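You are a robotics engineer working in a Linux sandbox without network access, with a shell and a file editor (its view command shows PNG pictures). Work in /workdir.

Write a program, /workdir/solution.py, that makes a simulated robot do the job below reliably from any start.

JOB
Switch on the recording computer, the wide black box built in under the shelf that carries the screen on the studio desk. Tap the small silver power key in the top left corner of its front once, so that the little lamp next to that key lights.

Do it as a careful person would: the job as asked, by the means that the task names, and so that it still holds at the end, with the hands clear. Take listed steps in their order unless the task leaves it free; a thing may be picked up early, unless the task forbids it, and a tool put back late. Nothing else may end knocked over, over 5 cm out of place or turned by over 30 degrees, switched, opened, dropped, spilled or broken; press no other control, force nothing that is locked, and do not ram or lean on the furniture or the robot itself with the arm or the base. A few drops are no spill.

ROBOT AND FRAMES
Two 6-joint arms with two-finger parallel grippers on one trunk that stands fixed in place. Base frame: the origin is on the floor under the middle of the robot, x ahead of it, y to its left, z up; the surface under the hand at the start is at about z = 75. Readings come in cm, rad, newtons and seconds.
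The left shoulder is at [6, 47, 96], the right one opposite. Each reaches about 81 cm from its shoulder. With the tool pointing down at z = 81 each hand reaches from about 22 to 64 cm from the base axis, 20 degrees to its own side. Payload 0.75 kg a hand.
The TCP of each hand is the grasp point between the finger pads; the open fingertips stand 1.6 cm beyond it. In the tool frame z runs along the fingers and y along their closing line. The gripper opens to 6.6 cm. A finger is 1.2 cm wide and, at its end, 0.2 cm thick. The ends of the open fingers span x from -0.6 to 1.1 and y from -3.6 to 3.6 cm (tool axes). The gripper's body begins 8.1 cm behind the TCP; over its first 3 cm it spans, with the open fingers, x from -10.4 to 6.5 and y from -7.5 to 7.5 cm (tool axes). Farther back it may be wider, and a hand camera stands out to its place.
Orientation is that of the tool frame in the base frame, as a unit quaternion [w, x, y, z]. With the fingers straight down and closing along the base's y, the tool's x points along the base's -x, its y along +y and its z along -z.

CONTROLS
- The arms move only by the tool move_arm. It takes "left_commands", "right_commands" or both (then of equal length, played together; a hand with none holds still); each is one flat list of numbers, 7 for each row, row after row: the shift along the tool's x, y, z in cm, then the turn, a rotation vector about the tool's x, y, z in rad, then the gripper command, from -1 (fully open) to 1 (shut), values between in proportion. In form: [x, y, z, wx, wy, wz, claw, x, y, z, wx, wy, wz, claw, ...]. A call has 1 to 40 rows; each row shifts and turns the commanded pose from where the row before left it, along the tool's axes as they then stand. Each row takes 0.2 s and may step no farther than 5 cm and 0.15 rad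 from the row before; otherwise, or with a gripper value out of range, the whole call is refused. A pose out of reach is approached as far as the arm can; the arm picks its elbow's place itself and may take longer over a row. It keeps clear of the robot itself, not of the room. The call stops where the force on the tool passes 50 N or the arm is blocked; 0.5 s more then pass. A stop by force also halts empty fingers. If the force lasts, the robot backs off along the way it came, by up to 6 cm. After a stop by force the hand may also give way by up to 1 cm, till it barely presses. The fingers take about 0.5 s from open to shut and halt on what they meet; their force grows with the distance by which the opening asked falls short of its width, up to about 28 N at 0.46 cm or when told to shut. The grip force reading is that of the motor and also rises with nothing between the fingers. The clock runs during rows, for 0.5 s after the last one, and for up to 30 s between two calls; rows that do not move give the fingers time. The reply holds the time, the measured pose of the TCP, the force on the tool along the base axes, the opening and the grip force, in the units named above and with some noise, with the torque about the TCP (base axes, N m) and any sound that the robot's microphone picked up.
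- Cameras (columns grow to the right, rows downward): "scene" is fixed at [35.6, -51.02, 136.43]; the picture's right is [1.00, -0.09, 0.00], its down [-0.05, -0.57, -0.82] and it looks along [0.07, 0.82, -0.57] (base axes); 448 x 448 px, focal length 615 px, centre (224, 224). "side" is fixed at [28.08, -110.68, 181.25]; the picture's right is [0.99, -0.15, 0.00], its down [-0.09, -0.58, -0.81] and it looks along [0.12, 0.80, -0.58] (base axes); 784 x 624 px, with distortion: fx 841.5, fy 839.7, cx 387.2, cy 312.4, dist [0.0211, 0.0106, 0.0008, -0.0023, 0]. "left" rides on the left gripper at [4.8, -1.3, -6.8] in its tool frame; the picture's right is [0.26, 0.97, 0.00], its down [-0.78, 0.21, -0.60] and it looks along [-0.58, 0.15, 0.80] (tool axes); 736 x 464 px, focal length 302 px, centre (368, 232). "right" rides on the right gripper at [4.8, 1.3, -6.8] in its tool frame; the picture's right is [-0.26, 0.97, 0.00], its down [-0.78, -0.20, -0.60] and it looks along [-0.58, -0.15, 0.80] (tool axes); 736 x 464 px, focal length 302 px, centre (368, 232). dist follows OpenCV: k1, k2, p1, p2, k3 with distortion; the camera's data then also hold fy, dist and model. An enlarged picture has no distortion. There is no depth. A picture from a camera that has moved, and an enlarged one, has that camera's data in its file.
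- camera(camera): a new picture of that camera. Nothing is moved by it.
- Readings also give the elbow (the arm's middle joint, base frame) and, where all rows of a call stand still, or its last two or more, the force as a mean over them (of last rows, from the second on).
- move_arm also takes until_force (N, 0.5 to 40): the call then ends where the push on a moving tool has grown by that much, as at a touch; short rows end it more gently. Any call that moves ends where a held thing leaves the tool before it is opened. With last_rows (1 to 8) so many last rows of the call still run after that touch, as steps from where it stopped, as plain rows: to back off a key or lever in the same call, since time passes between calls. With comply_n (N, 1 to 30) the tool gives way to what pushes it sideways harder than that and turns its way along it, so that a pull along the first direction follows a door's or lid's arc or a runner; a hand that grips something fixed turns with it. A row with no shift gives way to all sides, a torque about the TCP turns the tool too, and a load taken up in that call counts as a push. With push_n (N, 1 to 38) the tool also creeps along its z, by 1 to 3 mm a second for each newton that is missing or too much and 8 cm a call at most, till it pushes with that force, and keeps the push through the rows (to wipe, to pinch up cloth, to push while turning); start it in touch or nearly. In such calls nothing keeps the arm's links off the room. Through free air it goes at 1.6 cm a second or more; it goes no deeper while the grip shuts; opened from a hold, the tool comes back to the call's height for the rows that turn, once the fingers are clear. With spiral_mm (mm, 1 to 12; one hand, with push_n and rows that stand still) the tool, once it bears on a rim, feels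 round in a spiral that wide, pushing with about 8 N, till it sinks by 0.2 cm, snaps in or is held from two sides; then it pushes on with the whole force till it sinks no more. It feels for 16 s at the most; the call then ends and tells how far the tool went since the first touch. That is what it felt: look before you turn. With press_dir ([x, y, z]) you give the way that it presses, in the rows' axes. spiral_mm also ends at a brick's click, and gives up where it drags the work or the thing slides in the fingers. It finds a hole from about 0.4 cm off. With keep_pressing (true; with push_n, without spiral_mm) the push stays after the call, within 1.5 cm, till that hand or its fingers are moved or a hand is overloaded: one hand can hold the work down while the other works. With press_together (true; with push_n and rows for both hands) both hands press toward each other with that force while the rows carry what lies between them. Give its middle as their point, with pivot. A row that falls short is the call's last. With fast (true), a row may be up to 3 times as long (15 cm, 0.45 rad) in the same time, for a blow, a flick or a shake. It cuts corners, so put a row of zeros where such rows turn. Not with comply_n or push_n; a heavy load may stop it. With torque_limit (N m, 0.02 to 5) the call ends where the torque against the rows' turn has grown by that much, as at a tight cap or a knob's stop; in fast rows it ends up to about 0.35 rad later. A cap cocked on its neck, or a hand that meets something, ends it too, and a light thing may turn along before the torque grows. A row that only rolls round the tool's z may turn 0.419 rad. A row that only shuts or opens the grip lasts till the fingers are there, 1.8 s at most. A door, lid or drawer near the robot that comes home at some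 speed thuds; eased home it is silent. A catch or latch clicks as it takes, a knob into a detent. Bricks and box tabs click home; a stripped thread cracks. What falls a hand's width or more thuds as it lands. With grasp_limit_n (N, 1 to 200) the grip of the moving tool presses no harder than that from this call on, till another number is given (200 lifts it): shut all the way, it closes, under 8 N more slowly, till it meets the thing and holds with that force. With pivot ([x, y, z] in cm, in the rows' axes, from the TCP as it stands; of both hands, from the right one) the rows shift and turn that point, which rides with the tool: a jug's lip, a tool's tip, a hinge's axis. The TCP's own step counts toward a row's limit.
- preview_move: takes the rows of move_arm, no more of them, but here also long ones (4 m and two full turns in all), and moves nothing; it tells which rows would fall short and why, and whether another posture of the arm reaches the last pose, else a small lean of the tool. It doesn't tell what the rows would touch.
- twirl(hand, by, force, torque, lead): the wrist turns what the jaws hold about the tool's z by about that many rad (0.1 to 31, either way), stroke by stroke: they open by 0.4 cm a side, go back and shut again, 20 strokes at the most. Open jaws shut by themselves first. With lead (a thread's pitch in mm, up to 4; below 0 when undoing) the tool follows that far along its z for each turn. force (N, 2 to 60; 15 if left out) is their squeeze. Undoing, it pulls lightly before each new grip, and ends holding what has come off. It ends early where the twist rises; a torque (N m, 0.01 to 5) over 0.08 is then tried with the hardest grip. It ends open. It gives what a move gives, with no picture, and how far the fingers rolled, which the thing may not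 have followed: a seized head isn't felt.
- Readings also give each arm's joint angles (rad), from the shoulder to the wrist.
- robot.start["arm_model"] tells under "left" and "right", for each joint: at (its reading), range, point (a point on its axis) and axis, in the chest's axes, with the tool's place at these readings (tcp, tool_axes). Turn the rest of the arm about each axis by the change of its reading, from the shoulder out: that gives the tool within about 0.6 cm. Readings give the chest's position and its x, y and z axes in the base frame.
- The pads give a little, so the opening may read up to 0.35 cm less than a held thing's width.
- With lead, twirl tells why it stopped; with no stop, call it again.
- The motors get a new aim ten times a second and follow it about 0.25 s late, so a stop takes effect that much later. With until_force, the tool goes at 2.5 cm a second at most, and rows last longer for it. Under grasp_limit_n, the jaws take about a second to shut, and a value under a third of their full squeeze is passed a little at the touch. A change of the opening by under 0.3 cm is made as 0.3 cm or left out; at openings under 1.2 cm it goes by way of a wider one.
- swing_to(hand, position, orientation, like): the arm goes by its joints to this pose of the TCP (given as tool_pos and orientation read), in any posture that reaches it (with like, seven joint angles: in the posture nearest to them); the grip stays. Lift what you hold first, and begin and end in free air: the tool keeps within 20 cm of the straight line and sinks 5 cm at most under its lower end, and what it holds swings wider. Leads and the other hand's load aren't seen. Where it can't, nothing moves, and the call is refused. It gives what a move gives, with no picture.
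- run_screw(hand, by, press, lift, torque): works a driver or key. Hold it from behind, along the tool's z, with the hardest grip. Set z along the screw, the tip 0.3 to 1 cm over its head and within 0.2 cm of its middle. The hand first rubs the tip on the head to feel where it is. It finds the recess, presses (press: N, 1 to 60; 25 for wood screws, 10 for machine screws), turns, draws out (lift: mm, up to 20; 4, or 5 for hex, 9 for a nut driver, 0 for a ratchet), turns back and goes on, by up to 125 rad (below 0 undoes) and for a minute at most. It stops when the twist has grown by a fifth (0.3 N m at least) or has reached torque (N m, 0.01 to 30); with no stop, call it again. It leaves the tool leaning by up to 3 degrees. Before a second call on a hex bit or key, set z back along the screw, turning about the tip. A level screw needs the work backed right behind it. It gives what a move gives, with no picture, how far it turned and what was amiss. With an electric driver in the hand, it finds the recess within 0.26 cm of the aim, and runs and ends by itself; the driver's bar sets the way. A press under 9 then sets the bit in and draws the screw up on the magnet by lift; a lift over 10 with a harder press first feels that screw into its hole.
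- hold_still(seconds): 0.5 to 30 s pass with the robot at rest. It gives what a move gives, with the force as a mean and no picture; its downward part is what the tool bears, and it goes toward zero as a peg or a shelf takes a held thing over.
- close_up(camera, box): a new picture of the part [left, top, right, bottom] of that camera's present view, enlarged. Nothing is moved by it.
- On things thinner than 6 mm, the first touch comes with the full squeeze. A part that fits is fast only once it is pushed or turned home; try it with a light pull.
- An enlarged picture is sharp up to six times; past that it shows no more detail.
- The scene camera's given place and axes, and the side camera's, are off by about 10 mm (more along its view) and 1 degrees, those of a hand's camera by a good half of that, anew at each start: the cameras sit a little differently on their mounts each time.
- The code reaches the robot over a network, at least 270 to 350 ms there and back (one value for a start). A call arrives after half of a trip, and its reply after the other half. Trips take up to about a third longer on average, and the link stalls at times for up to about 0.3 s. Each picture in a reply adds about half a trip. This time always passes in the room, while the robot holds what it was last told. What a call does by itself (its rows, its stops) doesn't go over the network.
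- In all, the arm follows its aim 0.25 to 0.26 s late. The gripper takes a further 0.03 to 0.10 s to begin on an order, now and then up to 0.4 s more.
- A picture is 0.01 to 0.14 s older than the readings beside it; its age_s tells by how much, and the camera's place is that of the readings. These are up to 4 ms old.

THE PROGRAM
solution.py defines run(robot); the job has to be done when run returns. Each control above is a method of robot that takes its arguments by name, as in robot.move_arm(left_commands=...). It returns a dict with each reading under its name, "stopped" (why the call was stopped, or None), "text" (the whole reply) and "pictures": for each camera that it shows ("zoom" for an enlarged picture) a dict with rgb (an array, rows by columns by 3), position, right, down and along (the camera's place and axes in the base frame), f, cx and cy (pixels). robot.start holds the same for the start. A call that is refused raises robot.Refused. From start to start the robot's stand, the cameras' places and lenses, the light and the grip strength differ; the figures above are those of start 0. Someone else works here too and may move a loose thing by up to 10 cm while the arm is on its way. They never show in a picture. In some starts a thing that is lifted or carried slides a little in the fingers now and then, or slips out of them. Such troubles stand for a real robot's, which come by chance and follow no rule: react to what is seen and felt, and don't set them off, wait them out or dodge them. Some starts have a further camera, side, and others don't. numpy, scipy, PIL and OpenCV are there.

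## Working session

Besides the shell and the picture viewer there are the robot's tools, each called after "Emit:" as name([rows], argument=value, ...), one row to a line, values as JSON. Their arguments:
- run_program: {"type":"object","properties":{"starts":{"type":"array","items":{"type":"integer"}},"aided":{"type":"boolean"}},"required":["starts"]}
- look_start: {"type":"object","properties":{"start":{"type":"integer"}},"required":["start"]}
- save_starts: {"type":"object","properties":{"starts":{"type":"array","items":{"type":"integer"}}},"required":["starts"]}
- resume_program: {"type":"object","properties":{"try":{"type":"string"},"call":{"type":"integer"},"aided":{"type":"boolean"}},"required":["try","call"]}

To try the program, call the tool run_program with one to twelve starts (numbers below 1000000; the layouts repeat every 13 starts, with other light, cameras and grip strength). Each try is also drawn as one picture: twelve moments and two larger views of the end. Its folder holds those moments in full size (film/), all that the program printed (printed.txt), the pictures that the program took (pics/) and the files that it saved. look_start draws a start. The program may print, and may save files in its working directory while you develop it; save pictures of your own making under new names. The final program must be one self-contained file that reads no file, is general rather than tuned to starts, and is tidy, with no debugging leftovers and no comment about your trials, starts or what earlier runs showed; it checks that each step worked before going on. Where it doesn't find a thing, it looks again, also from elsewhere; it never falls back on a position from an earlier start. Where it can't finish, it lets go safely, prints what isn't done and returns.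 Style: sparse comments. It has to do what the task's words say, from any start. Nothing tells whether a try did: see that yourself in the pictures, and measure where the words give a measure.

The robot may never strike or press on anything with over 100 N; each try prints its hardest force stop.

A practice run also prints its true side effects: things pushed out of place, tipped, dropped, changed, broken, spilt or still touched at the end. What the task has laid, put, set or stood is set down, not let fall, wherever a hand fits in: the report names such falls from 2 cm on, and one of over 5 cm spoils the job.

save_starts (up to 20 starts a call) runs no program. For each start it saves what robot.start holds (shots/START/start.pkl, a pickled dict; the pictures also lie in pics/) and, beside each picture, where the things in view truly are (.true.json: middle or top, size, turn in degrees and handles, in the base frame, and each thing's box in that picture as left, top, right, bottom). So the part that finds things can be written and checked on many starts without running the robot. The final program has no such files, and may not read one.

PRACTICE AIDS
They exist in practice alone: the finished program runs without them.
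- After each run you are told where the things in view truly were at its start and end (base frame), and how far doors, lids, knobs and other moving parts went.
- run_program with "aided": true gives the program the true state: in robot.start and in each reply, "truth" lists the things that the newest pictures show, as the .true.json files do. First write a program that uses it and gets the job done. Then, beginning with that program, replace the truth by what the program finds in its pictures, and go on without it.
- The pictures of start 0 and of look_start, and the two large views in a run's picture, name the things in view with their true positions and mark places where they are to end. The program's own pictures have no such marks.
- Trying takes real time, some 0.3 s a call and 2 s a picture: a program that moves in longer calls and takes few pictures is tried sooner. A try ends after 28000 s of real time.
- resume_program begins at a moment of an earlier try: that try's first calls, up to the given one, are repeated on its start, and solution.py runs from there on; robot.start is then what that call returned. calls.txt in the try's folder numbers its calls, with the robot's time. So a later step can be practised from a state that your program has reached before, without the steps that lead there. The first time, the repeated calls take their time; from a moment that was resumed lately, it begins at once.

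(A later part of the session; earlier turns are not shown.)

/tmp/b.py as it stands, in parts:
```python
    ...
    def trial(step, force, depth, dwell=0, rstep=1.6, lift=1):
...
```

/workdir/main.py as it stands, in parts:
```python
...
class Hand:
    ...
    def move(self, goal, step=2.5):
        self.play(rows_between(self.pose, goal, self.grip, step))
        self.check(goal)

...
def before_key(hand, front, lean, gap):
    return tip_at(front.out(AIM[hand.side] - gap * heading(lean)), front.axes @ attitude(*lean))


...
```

Emit:
resume_program(try="013_start211", call=26)

```text
start 211: the program ran to its end; ended at 1385 s after 695 calls; force stops 15, the hardest at 50 N; side effects: none; picture: runs/041_start211/film.png
truly, at the start (base frame, cm): recording computer power button middle [62.7, 8.1, 84.0], slid to -0.0 (shut 0.0, open 0.3); desk microphone middle [52.9, 15.0, 88.4], turned 3.0 degrees; escape key middle [33.5, -28.8, 75.9], slid to -0.0 (shut 0.0, open 0.3); microphone lead middle [58.3, 3.6, 74.9]; trackball middle [51.3, -31.6, 76.6], turned -17.0 degrees; recording computer gain knob middle [62.9, -8.0, 79.7], turned to 0.0 degrees (shut 0.0, open 270.0); space bar middle [34.5, -39.8, 75.9], slid to -0.0 (shut 0.0, open 0.3); recording computer monitor knob middle [63.4, -15.4, 79.7], turned to 135.0 degrees (shut 0.0, open 270.0); recording computer phantom power switch middle [61.9, 0.0, 79.0], turned to -0.0 degrees (shut 0.0, open 50.0); recording computer phones knob middle [63.8, -22.9, 79.7], turned to 135.0 degrees (shut 0.0, open 270.0); far studio speaker middle [87.4, 37.5, 107.7], turned -87.0 degrees
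truly, at the end (base frame, cm): recording computer power button middle [62.7, 8.1, 84.0], slid to -0.0 (shut 0.0, open 0.3); desk microphone middle [53.0, 15.2, 88.4], turned 4.0 degrees; recording computer phantom power switch middle [61.9, 0.0, 79.0], turned to -0.0 degrees (shut 0.0, open 50.0); microphone lead middle [58.3, 3.6, 74.9]; recording computer gain knob middle [62.9, -8.0, 79.7], turned to 0.0 degrees (shut 0.0, open 270.0); escape key middle [33.5, -28.8, 75.9], slid to -0.0 (shut 0.0, open 0.3); space bar middle [34.5, -39.8, 75.9], slid to -0.0 (shut 0.0, open 0.3); trackball middle [51.3, -31.6, 76.6], turned -17.0 degrees; computer keyboard middle [40.1, -47.3, 75.4], turned -85.0 degrees; recording computer phones knob middle [63.8, -22.9, 79.7], turned to 135.0 degrees (shut 0.0, open 270.0); enter key middle [35.7, -52.7, 75.9], slid to -0.0 (shut 0.0, open 0.3); desk mat middle [44.6, -54.8, 74.6], turned 5.0 degrees
truly, parts that move: recording computer power button slides from 0 (shut) to 3 (open) mm: -0 at the start, -0 to 3 on the way, -0 at the end; escape key slides from 0 (shut) to 3 (open) mm: -0 at the start, -0 to -0 on the way, -0 at the end; recording computer gain knob turns from 0 (shut) to 270 (open) degrees: 0 at the start, 0 to 0 on the way, 0 at the end; space bar slides from 0 (shut) to 3 (open) mm: -0 at the start, -0 to -0 on the way, -0 at the end; recording computer monitor knob turns from 0 (shut) to 270 (open) degrees: 135 at the start, 135 to 135 on the way, 135 at the end; recording computer phantom power switch turns from 0 (shut) to 50 (open) degrees: -0 at the start, -0 to -0 on the way, -0 at the end; recording computer phones knob turns from 0 (shut) to 270 (open) degrees: 135 at the start, 135 to 135 on the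 way, 135 at the end; enter key slides from 0 (shut) to 3 (open) mm: -0 at the start, -0 to -0 on the way, -0 at the end
left (4, 10, 60) [-1.77  0.03  0.31]
base c+ c- c+ c- c+ F50cL cL c- c+ c- F50c+ c- c+ F50cL
('limit', 0.1) cL c- c+ c- c+ c- c+ c- F50c+ c- c+ c- c+ c-
('ajar', 0.4) F50c+ c- c+ F50c- F50c+ c- c+ c- F50c+ c- c+ c- F50c+ F50c-
((4, 10, 60), (4, 10), 6) c+ c- c+ c- c+ c- c+ c- c+ c- c+ c- c+ c-
((4, 10, 60), (0, 10), 6) c+ c- c+ c- c+ F50cL cL c- c+ c- c+ c- c+ F50cL
((4, 10, 60), (2.0, 0), 5) cL c- c+ c- c+ c- c+ c- c+ c- c+ c- c+ c-
((4, 3, 60), None, 3) c+ c- c+ c- c+ c- c+ F50cL cL c- c+ c- c+ c-
((4, 17, 60), None, 4) c+ c- c+ c- F50c+ c- c+ c- c+ c- c+ c- F50c+ c-
```

```bash
cd /workdir && cat /tmp/head3.py > /tmp/b.py; cat >> /tmp/b.py <<'E'
    hand.move(before_key(hand, front, lean, 7), 0.8)
    from collections import Counter
    for d, dwell in ((0.6, 0), (0.38, 1), (0.33, 2)):
        print(d, dwell, Counter([trial(1.5, 0, d, dwell, 0.7, 0) for _ in range(60)]))
E
python mkexp3.py /tmp/b.py > /dev/null
```

```text
(no output)
```

Emit:
resume_program(try="013_start208", call=26)

```text
start 208: the program ran to its end; ended at 1687 s after 1081 calls; force stops 20, the hardest at 65 N; side effects: none; picture: runs/042_start208/film.png
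truly, at the start (base frame, cm): recording computer power button middle [60.9, 3.0, 84.5], slid to -0.0 (shut 0.0, open 0.3); desk microphone middle [51.1, 10.0, 88.9], turned 3.0 degrees; escape key middle [31.5, -33.8, 76.4], slid to -0.0 (shut 0.0, open 0.3); recording computer gain knob middle [61.1, -13.0, 80.2], turned to -0.0 degrees (shut 0.0, open 270.0); recording computer phantom power switch middle [60.0, -5.1, 79.5], turned to -0.0 degrees (shut 0.0, open 50.0); microphone lead middle [56.5, -1.5, 75.4]; recording computer monitor knob middle [61.5, -20.5, 80.2], turned to 135.0 degrees (shut 0.0, open 270.0); trackball middle [49.3, -36.7, 77.1], turned -17.0 degrees; recording computer phones knob middle [61.8, -28.0, 80.2], turned to 135.0 degrees (shut 0.0, open 270.0); space bar middle [32.5, -44.7, 76.4], slid to -0.0 (shut 0.0, open 0.3)
truly, at the end (base frame, cm): recording computer power button middle [60.9, 3.0, 84.5], slid to -0.0 (shut 0.0, open 0.3); recording computer phantom power switch middle [60.0, -5.1, 79.5], turned to -0.0 degrees (shut 0.0, open 50.0); microphone lead middle [56.5, -1.5, 75.4]; desk microphone middle [51.1, 10.0, 88.9], turned 3.0 degrees; recording computer gain knob middle [61.1, -13.0, 80.2], turned to -0.0 degrees (shut 0.0, open 270.0); recording computer monitor knob middle [61.5, -20.5, 80.2], turned to 135.0 degrees (shut 0.0, open 270.0); recording computer phones knob middle [61.8, -28.0, 80.2], turned to 135.0 degrees (shut 0.0, open 270.0); trackball middle [49.3, -36.7, 77.1], turned -17.0 degrees; escape key middle [31.5, -33.8, 76.4], slid to -0.0 (shut 0.0, open 0.3)
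truly, parts that move: recording computer power button slides from 0 (shut) to 3 (open) mm: -0 at the start, -0 to 3 on the way, -0 at the end; escape key slides from 0 (shut) to 3 (open) mm: -0 at the start, -0 to -0 on the way, -0 at the end; recording computer gain knob turns from 0 (shut) to 270 (open) degrees: -0 at the start, -0 to -0 on the way, -0 at the end; recording computer phantom power switch turns from 0 (shut) to 50 (open) degrees: -0 at the start, -0 to -0 on the way, -0 at the end; recording computer monitor knob turns from 0 (shut) to 270 (open) degrees: 135 at the start, 135 to 135 on the way, 135 at the end; recording computer phones knob turns from 0 (shut) to 270 (open) degrees: 135 at the start, 135 to 135 on the way, 135 at the end; space bar slides from 0 (shut) to 3 (open) mm: -0 at the start, -0 to -0 on the way, -0 at the end
right (18, 15, 15) [-1.7  -0.49  0.54]
0.6 0 Counter({'c+': 29, 'c-': 29, 'F50c-?': 1, 'c+?': 1})
0.38 1 Counter({'c+': 26, 'c-': 20, 'F50c-': 5, 'F50cD': 4, 'cD': 3, 'F50c-?': 1, 'F50cL?': 1})
0.33 2 Counter({'c+': 25, 'c-': 23, 'cD': 4, 'F50cD': 2, 'F50c-': 2, 'F50c+?': 1, 'F50c-?': 1, 'F50cD?': 1, 'F65cD': 1})
```

Emit:
resume_program(try="013_start211", call=26)

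```text
start 211: the program ran to its end; ended at 1923 s after 1081 calls; force stops 4, the hardest at 50 N; side effects: none; picture: runs/043_start211/film.png
truly, at the start (base frame, cm): recording computer power button middle [62.7, 8.1, 84.0], slid to -0.0 (shut 0.0, open 0.3); desk microphone middle [52.9, 15.0, 88.4], turned 3.0 degrees; escape key middle [33.5, -28.8, 75.9], slid to -0.0 (shut 0.0, open 0.3); microphone lead middle [58.3, 3.6, 74.9]; trackball middle [51.3, -31.6, 76.6], turned -17.0 degrees; recording computer gain knob middle [62.9, -8.0, 79.7], turned to 0.0 degrees (shut 0.0, open 270.0); space bar middle [34.5, -39.8, 75.9], slid to -0.0 (shut 0.0, open 0.3); recording computer monitor knob middle [63.4, -15.4, 79.7], turned to 135.0 degrees (shut 0.0, open 270.0); recording computer phantom power switch middle [61.9, 0.0, 79.0], turned to -0.0 degrees (shut 0.0, open 50.0); recording computer phones knob middle [63.8, -22.9, 79.7], turned to 135.0 degrees (shut 0.0, open 270.0); far studio speaker middle [87.4, 37.5, 107.7], turned -87.0 degrees
truly, at the end (base frame, cm): recording computer power button middle [62.7, 8.1, 84.0], slid to -0.0 (shut 0.0, open 0.3); desk microphone middle [52.9, 15.0, 88.4], turned 3.0 degrees; microphone lead middle [58.3, 3.6, 74.9]; recording computer phantom power switch middle [61.9, 0.0, 79.0], turned to -0.0 degrees (shut 0.0, open 50.0); recording computer gain knob middle [62.9, -8.0, 79.7], turned to 0.0 degrees (shut 0.0, open 270.0); escape key middle [33.5, -28.8, 75.9], slid to -0.0 (shut 0.0, open 0.3); space bar middle [34.5, -39.8, 75.9], slid to -0.0 (shut 0.0, open 0.3); trackball middle [51.3, -31.6, 76.6], turned -17.0 degrees; computer keyboard middle [40.1, -47.3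, 75.4], turned -85.0 degrees; recording computer phones knob middle [63.8, -22.9, 79.7], turned to 135.0 degrees (shut 0.0, open 270.0); enter key middle [35.7, -52.7, 75.9], slid to -0.0 (shut 0.0, open 0.3); desk mat middle [44.6, -54.8, 74.6], turned 5.0 degrees
truly, parts that move: recording computer power button slides from 0 (shut) to 3 (open) mm: -0 at the start, -0 to 3 on the way, -0 at the end; escape key slides from 0 (shut) to 3 (open) mm: -0 at the start, -0 to -0 on the way, -0 at the end; recording computer gain knob turns from 0 (shut) to 270 (open) degrees: 0 at the start, 0 to 0 on the way, 0 at the end; space bar slides from 0 (shut) to 3 (open) mm: -0 at the start, -0 to -0 on the way, -0 at the end; recording computer monitor knob turns from 0 (shut) to 270 (open) degrees: 135 at the start, 135 to 135 on the way, 135 at the end; recording computer phantom power switch turns from 0 (shut) to 50 (open) degrees: -0 at the start, -0 to -0 on the way, -0 at the end; recording computer phones knob turns from 0 (shut) to 270 (open) degrees: 135 at the start, 135 to 135 on the way, 135 at the end; enter key slides from 0 (shut) to 3 (open) mm: -0 at the start, -0 to -0 on the way, -0 at the end
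left (4, 10, 60) [-1.77  0.03  0.31]
0.6 0 Counter({'c+': 30, 'c-': 30})
0.38 1 Counter({'c-': 29, 'c+': 28, 'F50c+': 1, 'F50cL': 1, 'cL': 1})
0.33 2 Counter({'c+': 29, 'c-': 29, 'F50cL': 2})
```

```bash
cd /workdir && cat /tmp/head3.py > /tmp/b.py; cat >> /tmp/b.py <<'E'
    hand.move(before_key(hand, front, lean, 7), 0.8)
    print(*[f"{d:.1f}:" + ','.join(trial(1.5, 0, d, 0, 0.7, 0) for _ in range(4)) for d in np.arange(0.3, 0.95, 0.1)])
E
python mkexp3.py /tmp/b.py > /dev/null
```

```text
(no output)
```

Emit:
resume_program(try="013_start208", call=26)

```text
start 208: the program ran to its end; ended at 293 s after 169 calls; force stops 7, the hardest at 58 N; side effects: none; picture: runs/044_start208/film.png
truly, at the start (base frame, cm): recording computer power button middle [60.9, 3.0, 84.5], slid to -0.0 (shut 0.0, open 0.3); desk microphone middle [51.1, 10.0, 88.9], turned 3.0 degrees; escape key middle [31.5, -33.8, 76.4], slid to -0.0 (shut 0.0, open 0.3); recording computer gain knob middle [61.1, -13.0, 80.2], turned to -0.0 degrees (shut 0.0, open 270.0); recording computer phantom power switch middle [60.0, -5.1, 79.5], turned to -0.0 degrees (shut 0.0, open 50.0); microphone lead middle [56.5, -1.5, 75.4]; recording computer monitor knob middle [61.5, -20.5, 80.2], turned to 135.0 degrees (shut 0.0, open 270.0); trackball middle [49.3, -36.7, 77.1], turned -17.0 degrees; recording computer phones knob middle [61.8, -28.0, 80.2], turned to 135.0 degrees (shut 0.0, open 270.0); space bar middle [32.5, -44.7, 76.4], slid to -0.0 (shut 0.0, open 0.3)
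truly, at the end (base frame, cm): recording computer power button middle [60.9, 3.0, 84.5], slid to -0.0 (shut 0.0, open 0.3); recording computer phantom power switch middle [60.0, -5.1, 79.5], turned to -0.0 degrees (shut 0.0, open 50.0); microphone lead middle [56.5, -1.5, 75.4]; desk microphone middle [51.1, 10.0, 88.9], turned 3.0 degrees; recording computer gain knob middle [61.1, -13.0, 80.2], turned to -0.0 degrees (shut 0.0, open 270.0); recording computer monitor knob middle [61.5, -20.5, 80.2], turned to 135.0 degrees (shut 0.0, open 270.0); recording computer phones knob middle [61.8, -28.0, 80.2], turned to 135.0 degrees (shut 0.0, open 270.0); trackball middle [49.3, -36.7, 77.1], turned -17.0 degrees; escape key middle [31.5, -33.8, 76.4], slid to -0.0 (shut 0.0, open 0.3)
truly, parts that move: recording computer power button slides from 0 (shut) to 3 (open) mm: -0 at the start, -0 to 3 on the way, -0 at the end; escape key slides from 0 (shut) to 3 (open) mm: -0 at the start, -0 to -0 on the way, -0 at the end; recording computer gain knob turns from 0 (shut) to 270 (open) degrees: -0 at the start, -0 to -0 on the way, -0 at the end; recording computer phantom power switch turns from 0 (shut) to 50 (open) degrees: -0 at the start, -0 to -0 on the way, -0 at the end; recording computer monitor knob turns from 0 (shut) to 270 (open) degrees: 135 at the start, 135 to 135 on the way, 135 at the end; recording computer phones knob turns from 0 (shut) to 270 (open) degrees: 135 at the start, 135 to 135 on the way, 135 at the end; space bar slides from 0 (shut) to 3 (open) mm: -0 at the start, -0 to -0 on the way, -0 at the end
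right (18, 15, 15) [-1.7  -0.49  0.54]
0.3:c+,-,+,L 0.4:cL,cL,c-,c+ 0.5:c-,c+,c-,c+ 0.6:c-,c+,c-,c+ 0.7:c-,c+,F50c-,c+ 0.8:c-,c+,F50c-,F50cD 0.9:F50cD?,F58cD,F53cD,F50cD
```

Emit:
resume_program(try="013_start207", call=26)

```text
start 207: the program ran to its end; ended at 273 s after 169 calls; force stops 1, the hardest at 50 N; side effects: none; picture: runs/045_start207/film.png
truly, at the start (base frame, cm): recording computer power button middle [59.7, -5.9, 83.8], slid to -0.0 (shut 0.0, open 0.3); desk microphone middle [51.2, 2.6, 88.3], turned -6.0 degrees; recording computer gain knob middle [57.3, -21.7, 79.6], turned to 0.0 degrees (shut 0.0, open 270.0); recording computer monitor knob middle [56.4, -29.2, 79.6], turned to 135.0 degrees (shut 0.0, open 270.0); recording computer phantom power switch middle [57.6, -13.7, 78.9], turned to -0.0 degrees (shut 0.0, open 50.0); recording computer phones knob middle [55.6, -36.6, 79.6], turned to 135.0 degrees (shut 0.0, open 270.0); escape key middle [24.7, -37.3, 75.8], slid to -0.0 (shut 0.0, open 0.3); microphone lead middle [54.6, -9.6, 74.8]; trackball middle [41.7, -43.1, 76.5], turned -26.0 degrees; wide screen middle [69.7, -39.7, 111.8], turned -96.0 degrees; space bar middle [23.9, -48.3, 75.8], slid to -0.0 (shut 0.0, open 0.3)
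truly, at the end (base frame, cm): recording computer power button middle [59.7, -5.9, 83.8], slid to -0.0 (shut 0.0, open 0.3); desk microphone middle [51.2, 2.6, 88.3], turned -6.0 degrees; recording computer phantom power switch middle [57.6, -13.7, 78.9], turned to -0.0 degrees (shut 0.0, open 50.0); microphone lead middle [54.6, -9.6, 74.8]; recording computer gain knob middle [57.3, -21.7, 79.6], turned to 0.0 degrees (shut 0.0, open 270.0); recording computer monitor knob middle [56.4, -29.2, 79.6], turned to 135.0 degrees (shut 0.0, open 270.0); recording computer phones knob middle [55.6, -36.6, 79.6], turned to 135.0 degrees (shut 0.0, open 270.0); trackball middle [41.7, -43.1, 76.5], turned -26.0 degrees
truly, parts that move: recording computer power button slides from 0 (shut) to 3 (open) mm: -0 at the start, -0 to 0.7 on the way, -0 at the end; recording computer gain knob turns from 0 (shut) to 270 (open) degrees: 0 at the start, 0 to 0 on the way, 0 at the end; recording computer monitor knob turns from 0 (shut) to 270 (open) degrees: 135 at the start, 135 to 135 on the way, 135 at the end; recording computer phantom power switch turns from 0 (shut) to 50 (open) degrees: -0 at the start, -0 to -0 on the way, -0 at the end; recording computer phones knob turns from 0 (shut) to 270 (open) degrees: 135 at the start, 135 to 135 on the way, 135 at the end; escape key slides from 0 (shut) to 3 (open) mm: -0 at the start, -0 to -0 on the way, -0 at the end; space bar slides from 0 (shut) to 3 (open) mm: -0 at the start, -0 to -0 on the way, -0 at the end
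right (16, 10, 0) [-1.76 -0.55  0.32]
0.3:c+,L,L,L 0.4:c-,c+,-,+ 0.5:-,c+,c-,c+ 0.6:c-,c+,c-,c+ 0.7:c-,c+,c-,c+ 0.8:c-,c+,c-,c+ 0.9:F50c-,c+,c-,c+
```

Emit:
resume_program(try="013_start214", call=26)

```text
start 214: the program ran to its end; ended at 285 s after 169 calls; force stops 10, the hardest at 50 N; side effects: none; picture: runs/046_start214/film.png
truly, at the start (base frame, cm): recording computer power button middle [61.6, 0.5, 84.7], slid to -0.0 (shut 0.0, open 0.3); desk microphone middle [52.2, 8.1, 89.2], turned -1.0 degrees; escape key middle [29.9, -34.3, 76.6], slid to -0.0 (shut 0.0, open 0.3); recording computer gain knob middle [60.7, -15.5, 80.4], turned to -0.0 degrees (shut 0.0, open 270.0); recording computer phantom power switch middle [60.2, -7.5, 79.8], turned to -0.0 degrees (shut 0.0, open 50.0); microphone lead middle [56.9, -3.7, 75.7]; recording computer monitor knob middle [60.6, -23.0, 80.4], turned to 135.0 degrees (shut 0.0, open 270.0); trackball middle [47.4, -38.3, 77.4], turned -21.0 degrees; recording computer phones knob middle [60.5, -30.5, 80.4], turned to 135.0 degrees (shut 0.0, open 270.0); space bar middle [30.2, -45.3, 76.6], slid to -0.0 (shut 0.0, open 0.3)
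truly, at the end (base frame, cm): recording computer power button middle [61.6, 0.5, 84.7], slid to -0.0 (shut 0.0, open 0.3); recording computer phantom power switch middle [60.2, -7.5, 79.8], turned to -0.0 degrees (shut 0.0, open 50.0); microphone lead middle [56.9, -3.7, 75.7]; desk microphone middle [52.2, 8.1, 89.2], turned -1.0 degrees; recording computer gain knob middle [60.7, -15.5, 80.4], turned to -0.0 degrees (shut 0.0, open 270.0); recording computer monitor knob middle [60.6, -23.0, 80.4], turned to 135.0 degrees (shut 0.0, open 270.0); recording computer phones knob middle [60.5, -30.5, 80.4], turned to 135.0 degrees (shut 0.0, open 270.0); trackball middle [47.4, -38.3, 77.4], turned -21.0 degrees; escape key middle [29.9, -34.3, 76.6], slid to -0.0 (shut 0.0, open 0.3)
truly, parts that move: recording computer power button slides from 0 (shut) to 3 (open) mm: -0 at the start, -0 to 3 on the way, -0 at the end; escape key slides from 0 (shut) to 3 (open) mm: -0 at the start, -0 to -0 on the way, -0 at the end; recording computer gain knob turns from 0 (shut) to 270 (open) degrees: -0 at the start, -0 to -0 on the way, -0 at the end; recording computer phantom power switch turns from 0 (shut) to 50 (open) degrees: -0 at the start, -0 to -0 on the way, -0 at the end; recording computer monitor knob turns from 0 (shut) to 270 (open) degrees: 135 at the start, 135 to 135 on the way, 135 at the end; recording computer phones knob turns from 0 (shut) to 270 (open) degrees: 135 at the start, 135 to 135 on the way, 135 at the end; space bar slides from 0 (shut) to 3 (open) mm: -0 at the start, -0 to -0 on the way, -0 at the end
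right (18, 10, 0) [-1.68 -0.6   0.47]
0.3:+,c-,c+,c- 0.4:c+,c-,c+,c- 0.5:+,c-,c+,c- 0.6:c+,c-,c+,c- 0.7:c+,F50cL,cL,F50cL 0.8:F50cL,F50c-,F50c+,F50c- 0.9:F50c+,F50c-,F50c+,F50c-
```

Emit:
resume_program(try="013_start213", call=26)

```text
start 213: the program ran to its end; ended at 326 s after 169 calls; force stops 0; side effects: none; picture: runs/047_start213/film.png
truly, at the start (base frame, cm): recording computer power button middle [59.0, 5.8, 83.9], slid to -0.0 (shut 0.0, open 0.3); desk microphone middle [49.7, 13.5, 88.3], turned -1.0 degrees; escape key middle [27.0, -28.7, 75.8], slid to -0.0 (shut 0.0, open 0.3); recording computer gain knob middle [58.0, -10.1, 79.6], turned to 0.0 degrees (shut 0.0, open 270.0); recording computer phantom power switch middle [57.6, -2.1, 78.9], turned to -0.0 degrees (shut 0.0, open 50.0); recording computer monitor knob middle [57.8, -17.6, 79.6], turned to 135.0 degrees (shut 0.0, open 270.0); microphone lead middle [54.3, 1.7, 74.8]; trackball middle [44.5, -32.9, 76.5], turned -21.0 degrees; recording computer phones knob middle [57.7, -25.1, 79.6], turned to 135.0 degrees (shut 0.0, open 270.0); space bar middle [27.2, -39.7, 75.8], slid to -0.0 (shut 0.0, open 0.3)
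truly, at the end (base frame, cm): recording computer power button middle [59.0, 5.8, 83.9], slid to -0.0 (shut 0.0, open 0.3); desk microphone middle [49.7, 13.5, 88.3], turned -1.0 degrees; recording computer phantom power switch middle [57.6, -2.1, 78.9], turned to -0.0 degrees (shut 0.0, open 50.0); microphone lead middle [54.3, 1.7, 74.8]; recording computer gain knob middle [58.0, -10.1, 79.6], turned to 0.0 degrees (shut 0.0, open 270.0); escape key middle [27.0, -28.7, 75.8], slid to -0.0 (shut 0.0, open 0.3); recording computer monitor knob middle [57.8, -17.6, 79.6], turned to 135.0 degrees (shut 0.0, open 270.0); space bar middle [27.2, -39.7, 75.8], slid to -0.0 (shut 0.0, open 0.3); trackball middle [44.5, -32.9, 76.5], turned -21.0 degrees; computer keyboard middle [32.2, -47.6, 75.3], turned -89.0 degrees; recording computer phones knob middle [57.7, -25.1, 79.6], turned to 135.0 degrees (shut 0.0, open 270.0); enter key middle [27.4, -52.7, 75.8], slid to -0.0 (shut 0.0, open 0.3); desk mat middle [36.1, -55.4, 74.5], turned 0.0 degrees
truly, parts that move: recording computer power button slides from 0 (shut) to 3 (open) mm: -0 at the start, -0 to -0 on the way, -0 at the end; escape key slides from 0 (shut) to 3 (open) mm: -0 at the start, -0 to -0 on the way, -0 at the end; recording computer gain knob turns from 0 (shut) to 270 (open) degrees: 0 at the start, 0 to 0 on the way, 0 at the end; recording computer phantom power switch turns from 0 (shut) to 50 (open) degrees: -0 at the start, -0 to -0 on the way, -0 at the end; recording computer monitor knob turns from 0 (shut) to 270 (open) degrees: 135 at the start, 135 to 135 on the way, 135 at the end; recording computer phones knob turns from 0 (shut) to 270 (open) degrees: 135 at the start, 135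 to 135 on the way, 135 at the end; space bar slides from 0 (shut) to 3 (open) mm: -0 at the start, -0 to -0 on the way, -0 at the end; enter key slides from 0 (shut) to 3 (open) mm: -0 at the start, -0 to -0 on the way, -0 at the end
left (8, 10, 60) [-1.73 -0.02  0.4 ]
0.3:c+,L,cL,cL 0.4:-,c+,L,cL 0.5:cL,cL,cL,c- 0.6:c+,c-,c+,c- 0.7:c+,c-,c+,c- 0.8:c+,c-,c+,c- 0.9:c+,c-,c+,c-
```

Emit:
resume_program(try="013_start209", call=26)

```text
start 209: the program ran to its end; ended at 294 s after 169 calls; force stops 0; side effects: none; picture: runs/048_start209/film.png
truly, at the start (base frame, cm): recording computer power button middle [58.9, -5.0, 84.8], slid to -0.0 (shut 0.0, open 0.3); desk microphone middle [50.1, 3.3, 89.3], turned -5.0 degrees; recording computer gain knob middle [56.8, -20.8, 80.6], turned to -0.0 degrees (shut 0.0, open 270.0); recording computer phantom power switch middle [56.9, -12.8, 79.9], turned to -0.0 degrees (shut 0.0, open 50.0); recording computer monitor knob middle [56.1, -28.3, 80.6], turned to 135.0 degrees (shut 0.0, open 270.0); microphone lead middle [53.8, -8.8, 75.8]; recording computer phones knob middle [55.5, -35.8, 80.6], turned to 135.0 degrees (shut 0.0, open 270.0); escape key middle [24.7, -37.3, 76.8], slid to -0.0 (shut 0.0, open 0.3); trackball middle [41.8, -42.6, 77.5], turned -25.0 degrees; wide screen middle [69.7, -38.5, 112.8], turned -95.0 degrees; space bar middle [24.1, -48.2, 76.8], slid to -0.0 (shut 0.0, open 0.3)
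truly, at the end (base frame, cm): recording computer power button middle [58.9, -5.0, 84.8], slid to -0.0 (shut 0.0, open 0.3); desk microphone middle [50.1, 3.3, 89.3], turned -5.0 degrees; recording computer phantom power switch middle [56.9, -12.8, 79.9], turned to -0.0 degrees (shut 0.0, open 50.0); microphone lead middle [53.8, -8.8, 75.8]; recording computer gain knob middle [56.8, -20.8, 80.6], turned to -0.0 degrees (shut 0.0, open 270.0); recording computer monitor knob middle [56.1, -28.3, 80.6], turned to 135.0 degrees (shut 0.0, open 270.0); recording computer phones knob middle [55.5, -35.8, 80.6], turned to 135.0 degrees (shut 0.0, open 270.0); trackball middle [41.8, -42.6, 77.5], turned -25.0 degrees; escape key middle [24.7, -37.3, 76.8], slid to -0.0 (shut 0.0, open 0.3)
truly, parts that move: recording computer power button slides from 0 (shut) to 3 (open) mm: -0 at the start, -0 to -0 on the way, -0 at the end; recording computer gain knob turns from 0 (shut) to 270 (open) degrees: -0 at the start, -0 to -0 on the way, -0 at the end; recording computer phantom power switch turns from 0 (shut) to 50 (open) degrees: -0 at the start, -0 to -0 on the way, -0 at the end; recording computer monitor knob turns from 0 (shut) to 270 (open) degrees: 135 at the start, 135 to 135 on the way, 135 at the end; recording computer phones knob turns from 0 (shut) to 270 (open) degrees: 135 at the start, 135 to 135 on the way, 135 at the end; escape key slides from 0 (shut) to 3 (open) mm: -0 at the start, -0 to -0 on the way, -0 at the end; space bar slides from 0 (shut) to 3 (open) mm: -0 at the start, -0 to -0 on the way, -0 at the end
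right (16, 10, 0) [-1.73 -0.61  0.48]
0.3:D,D,D,D 0.4:D,D,D,D 0.5:D,D,c+,c- 0.6:+,c-,c+,c- 0.7:c+,c-,c+,c- 0.8:c+,c-,c+,c- 0.9:c+,c-,c+,c-
```

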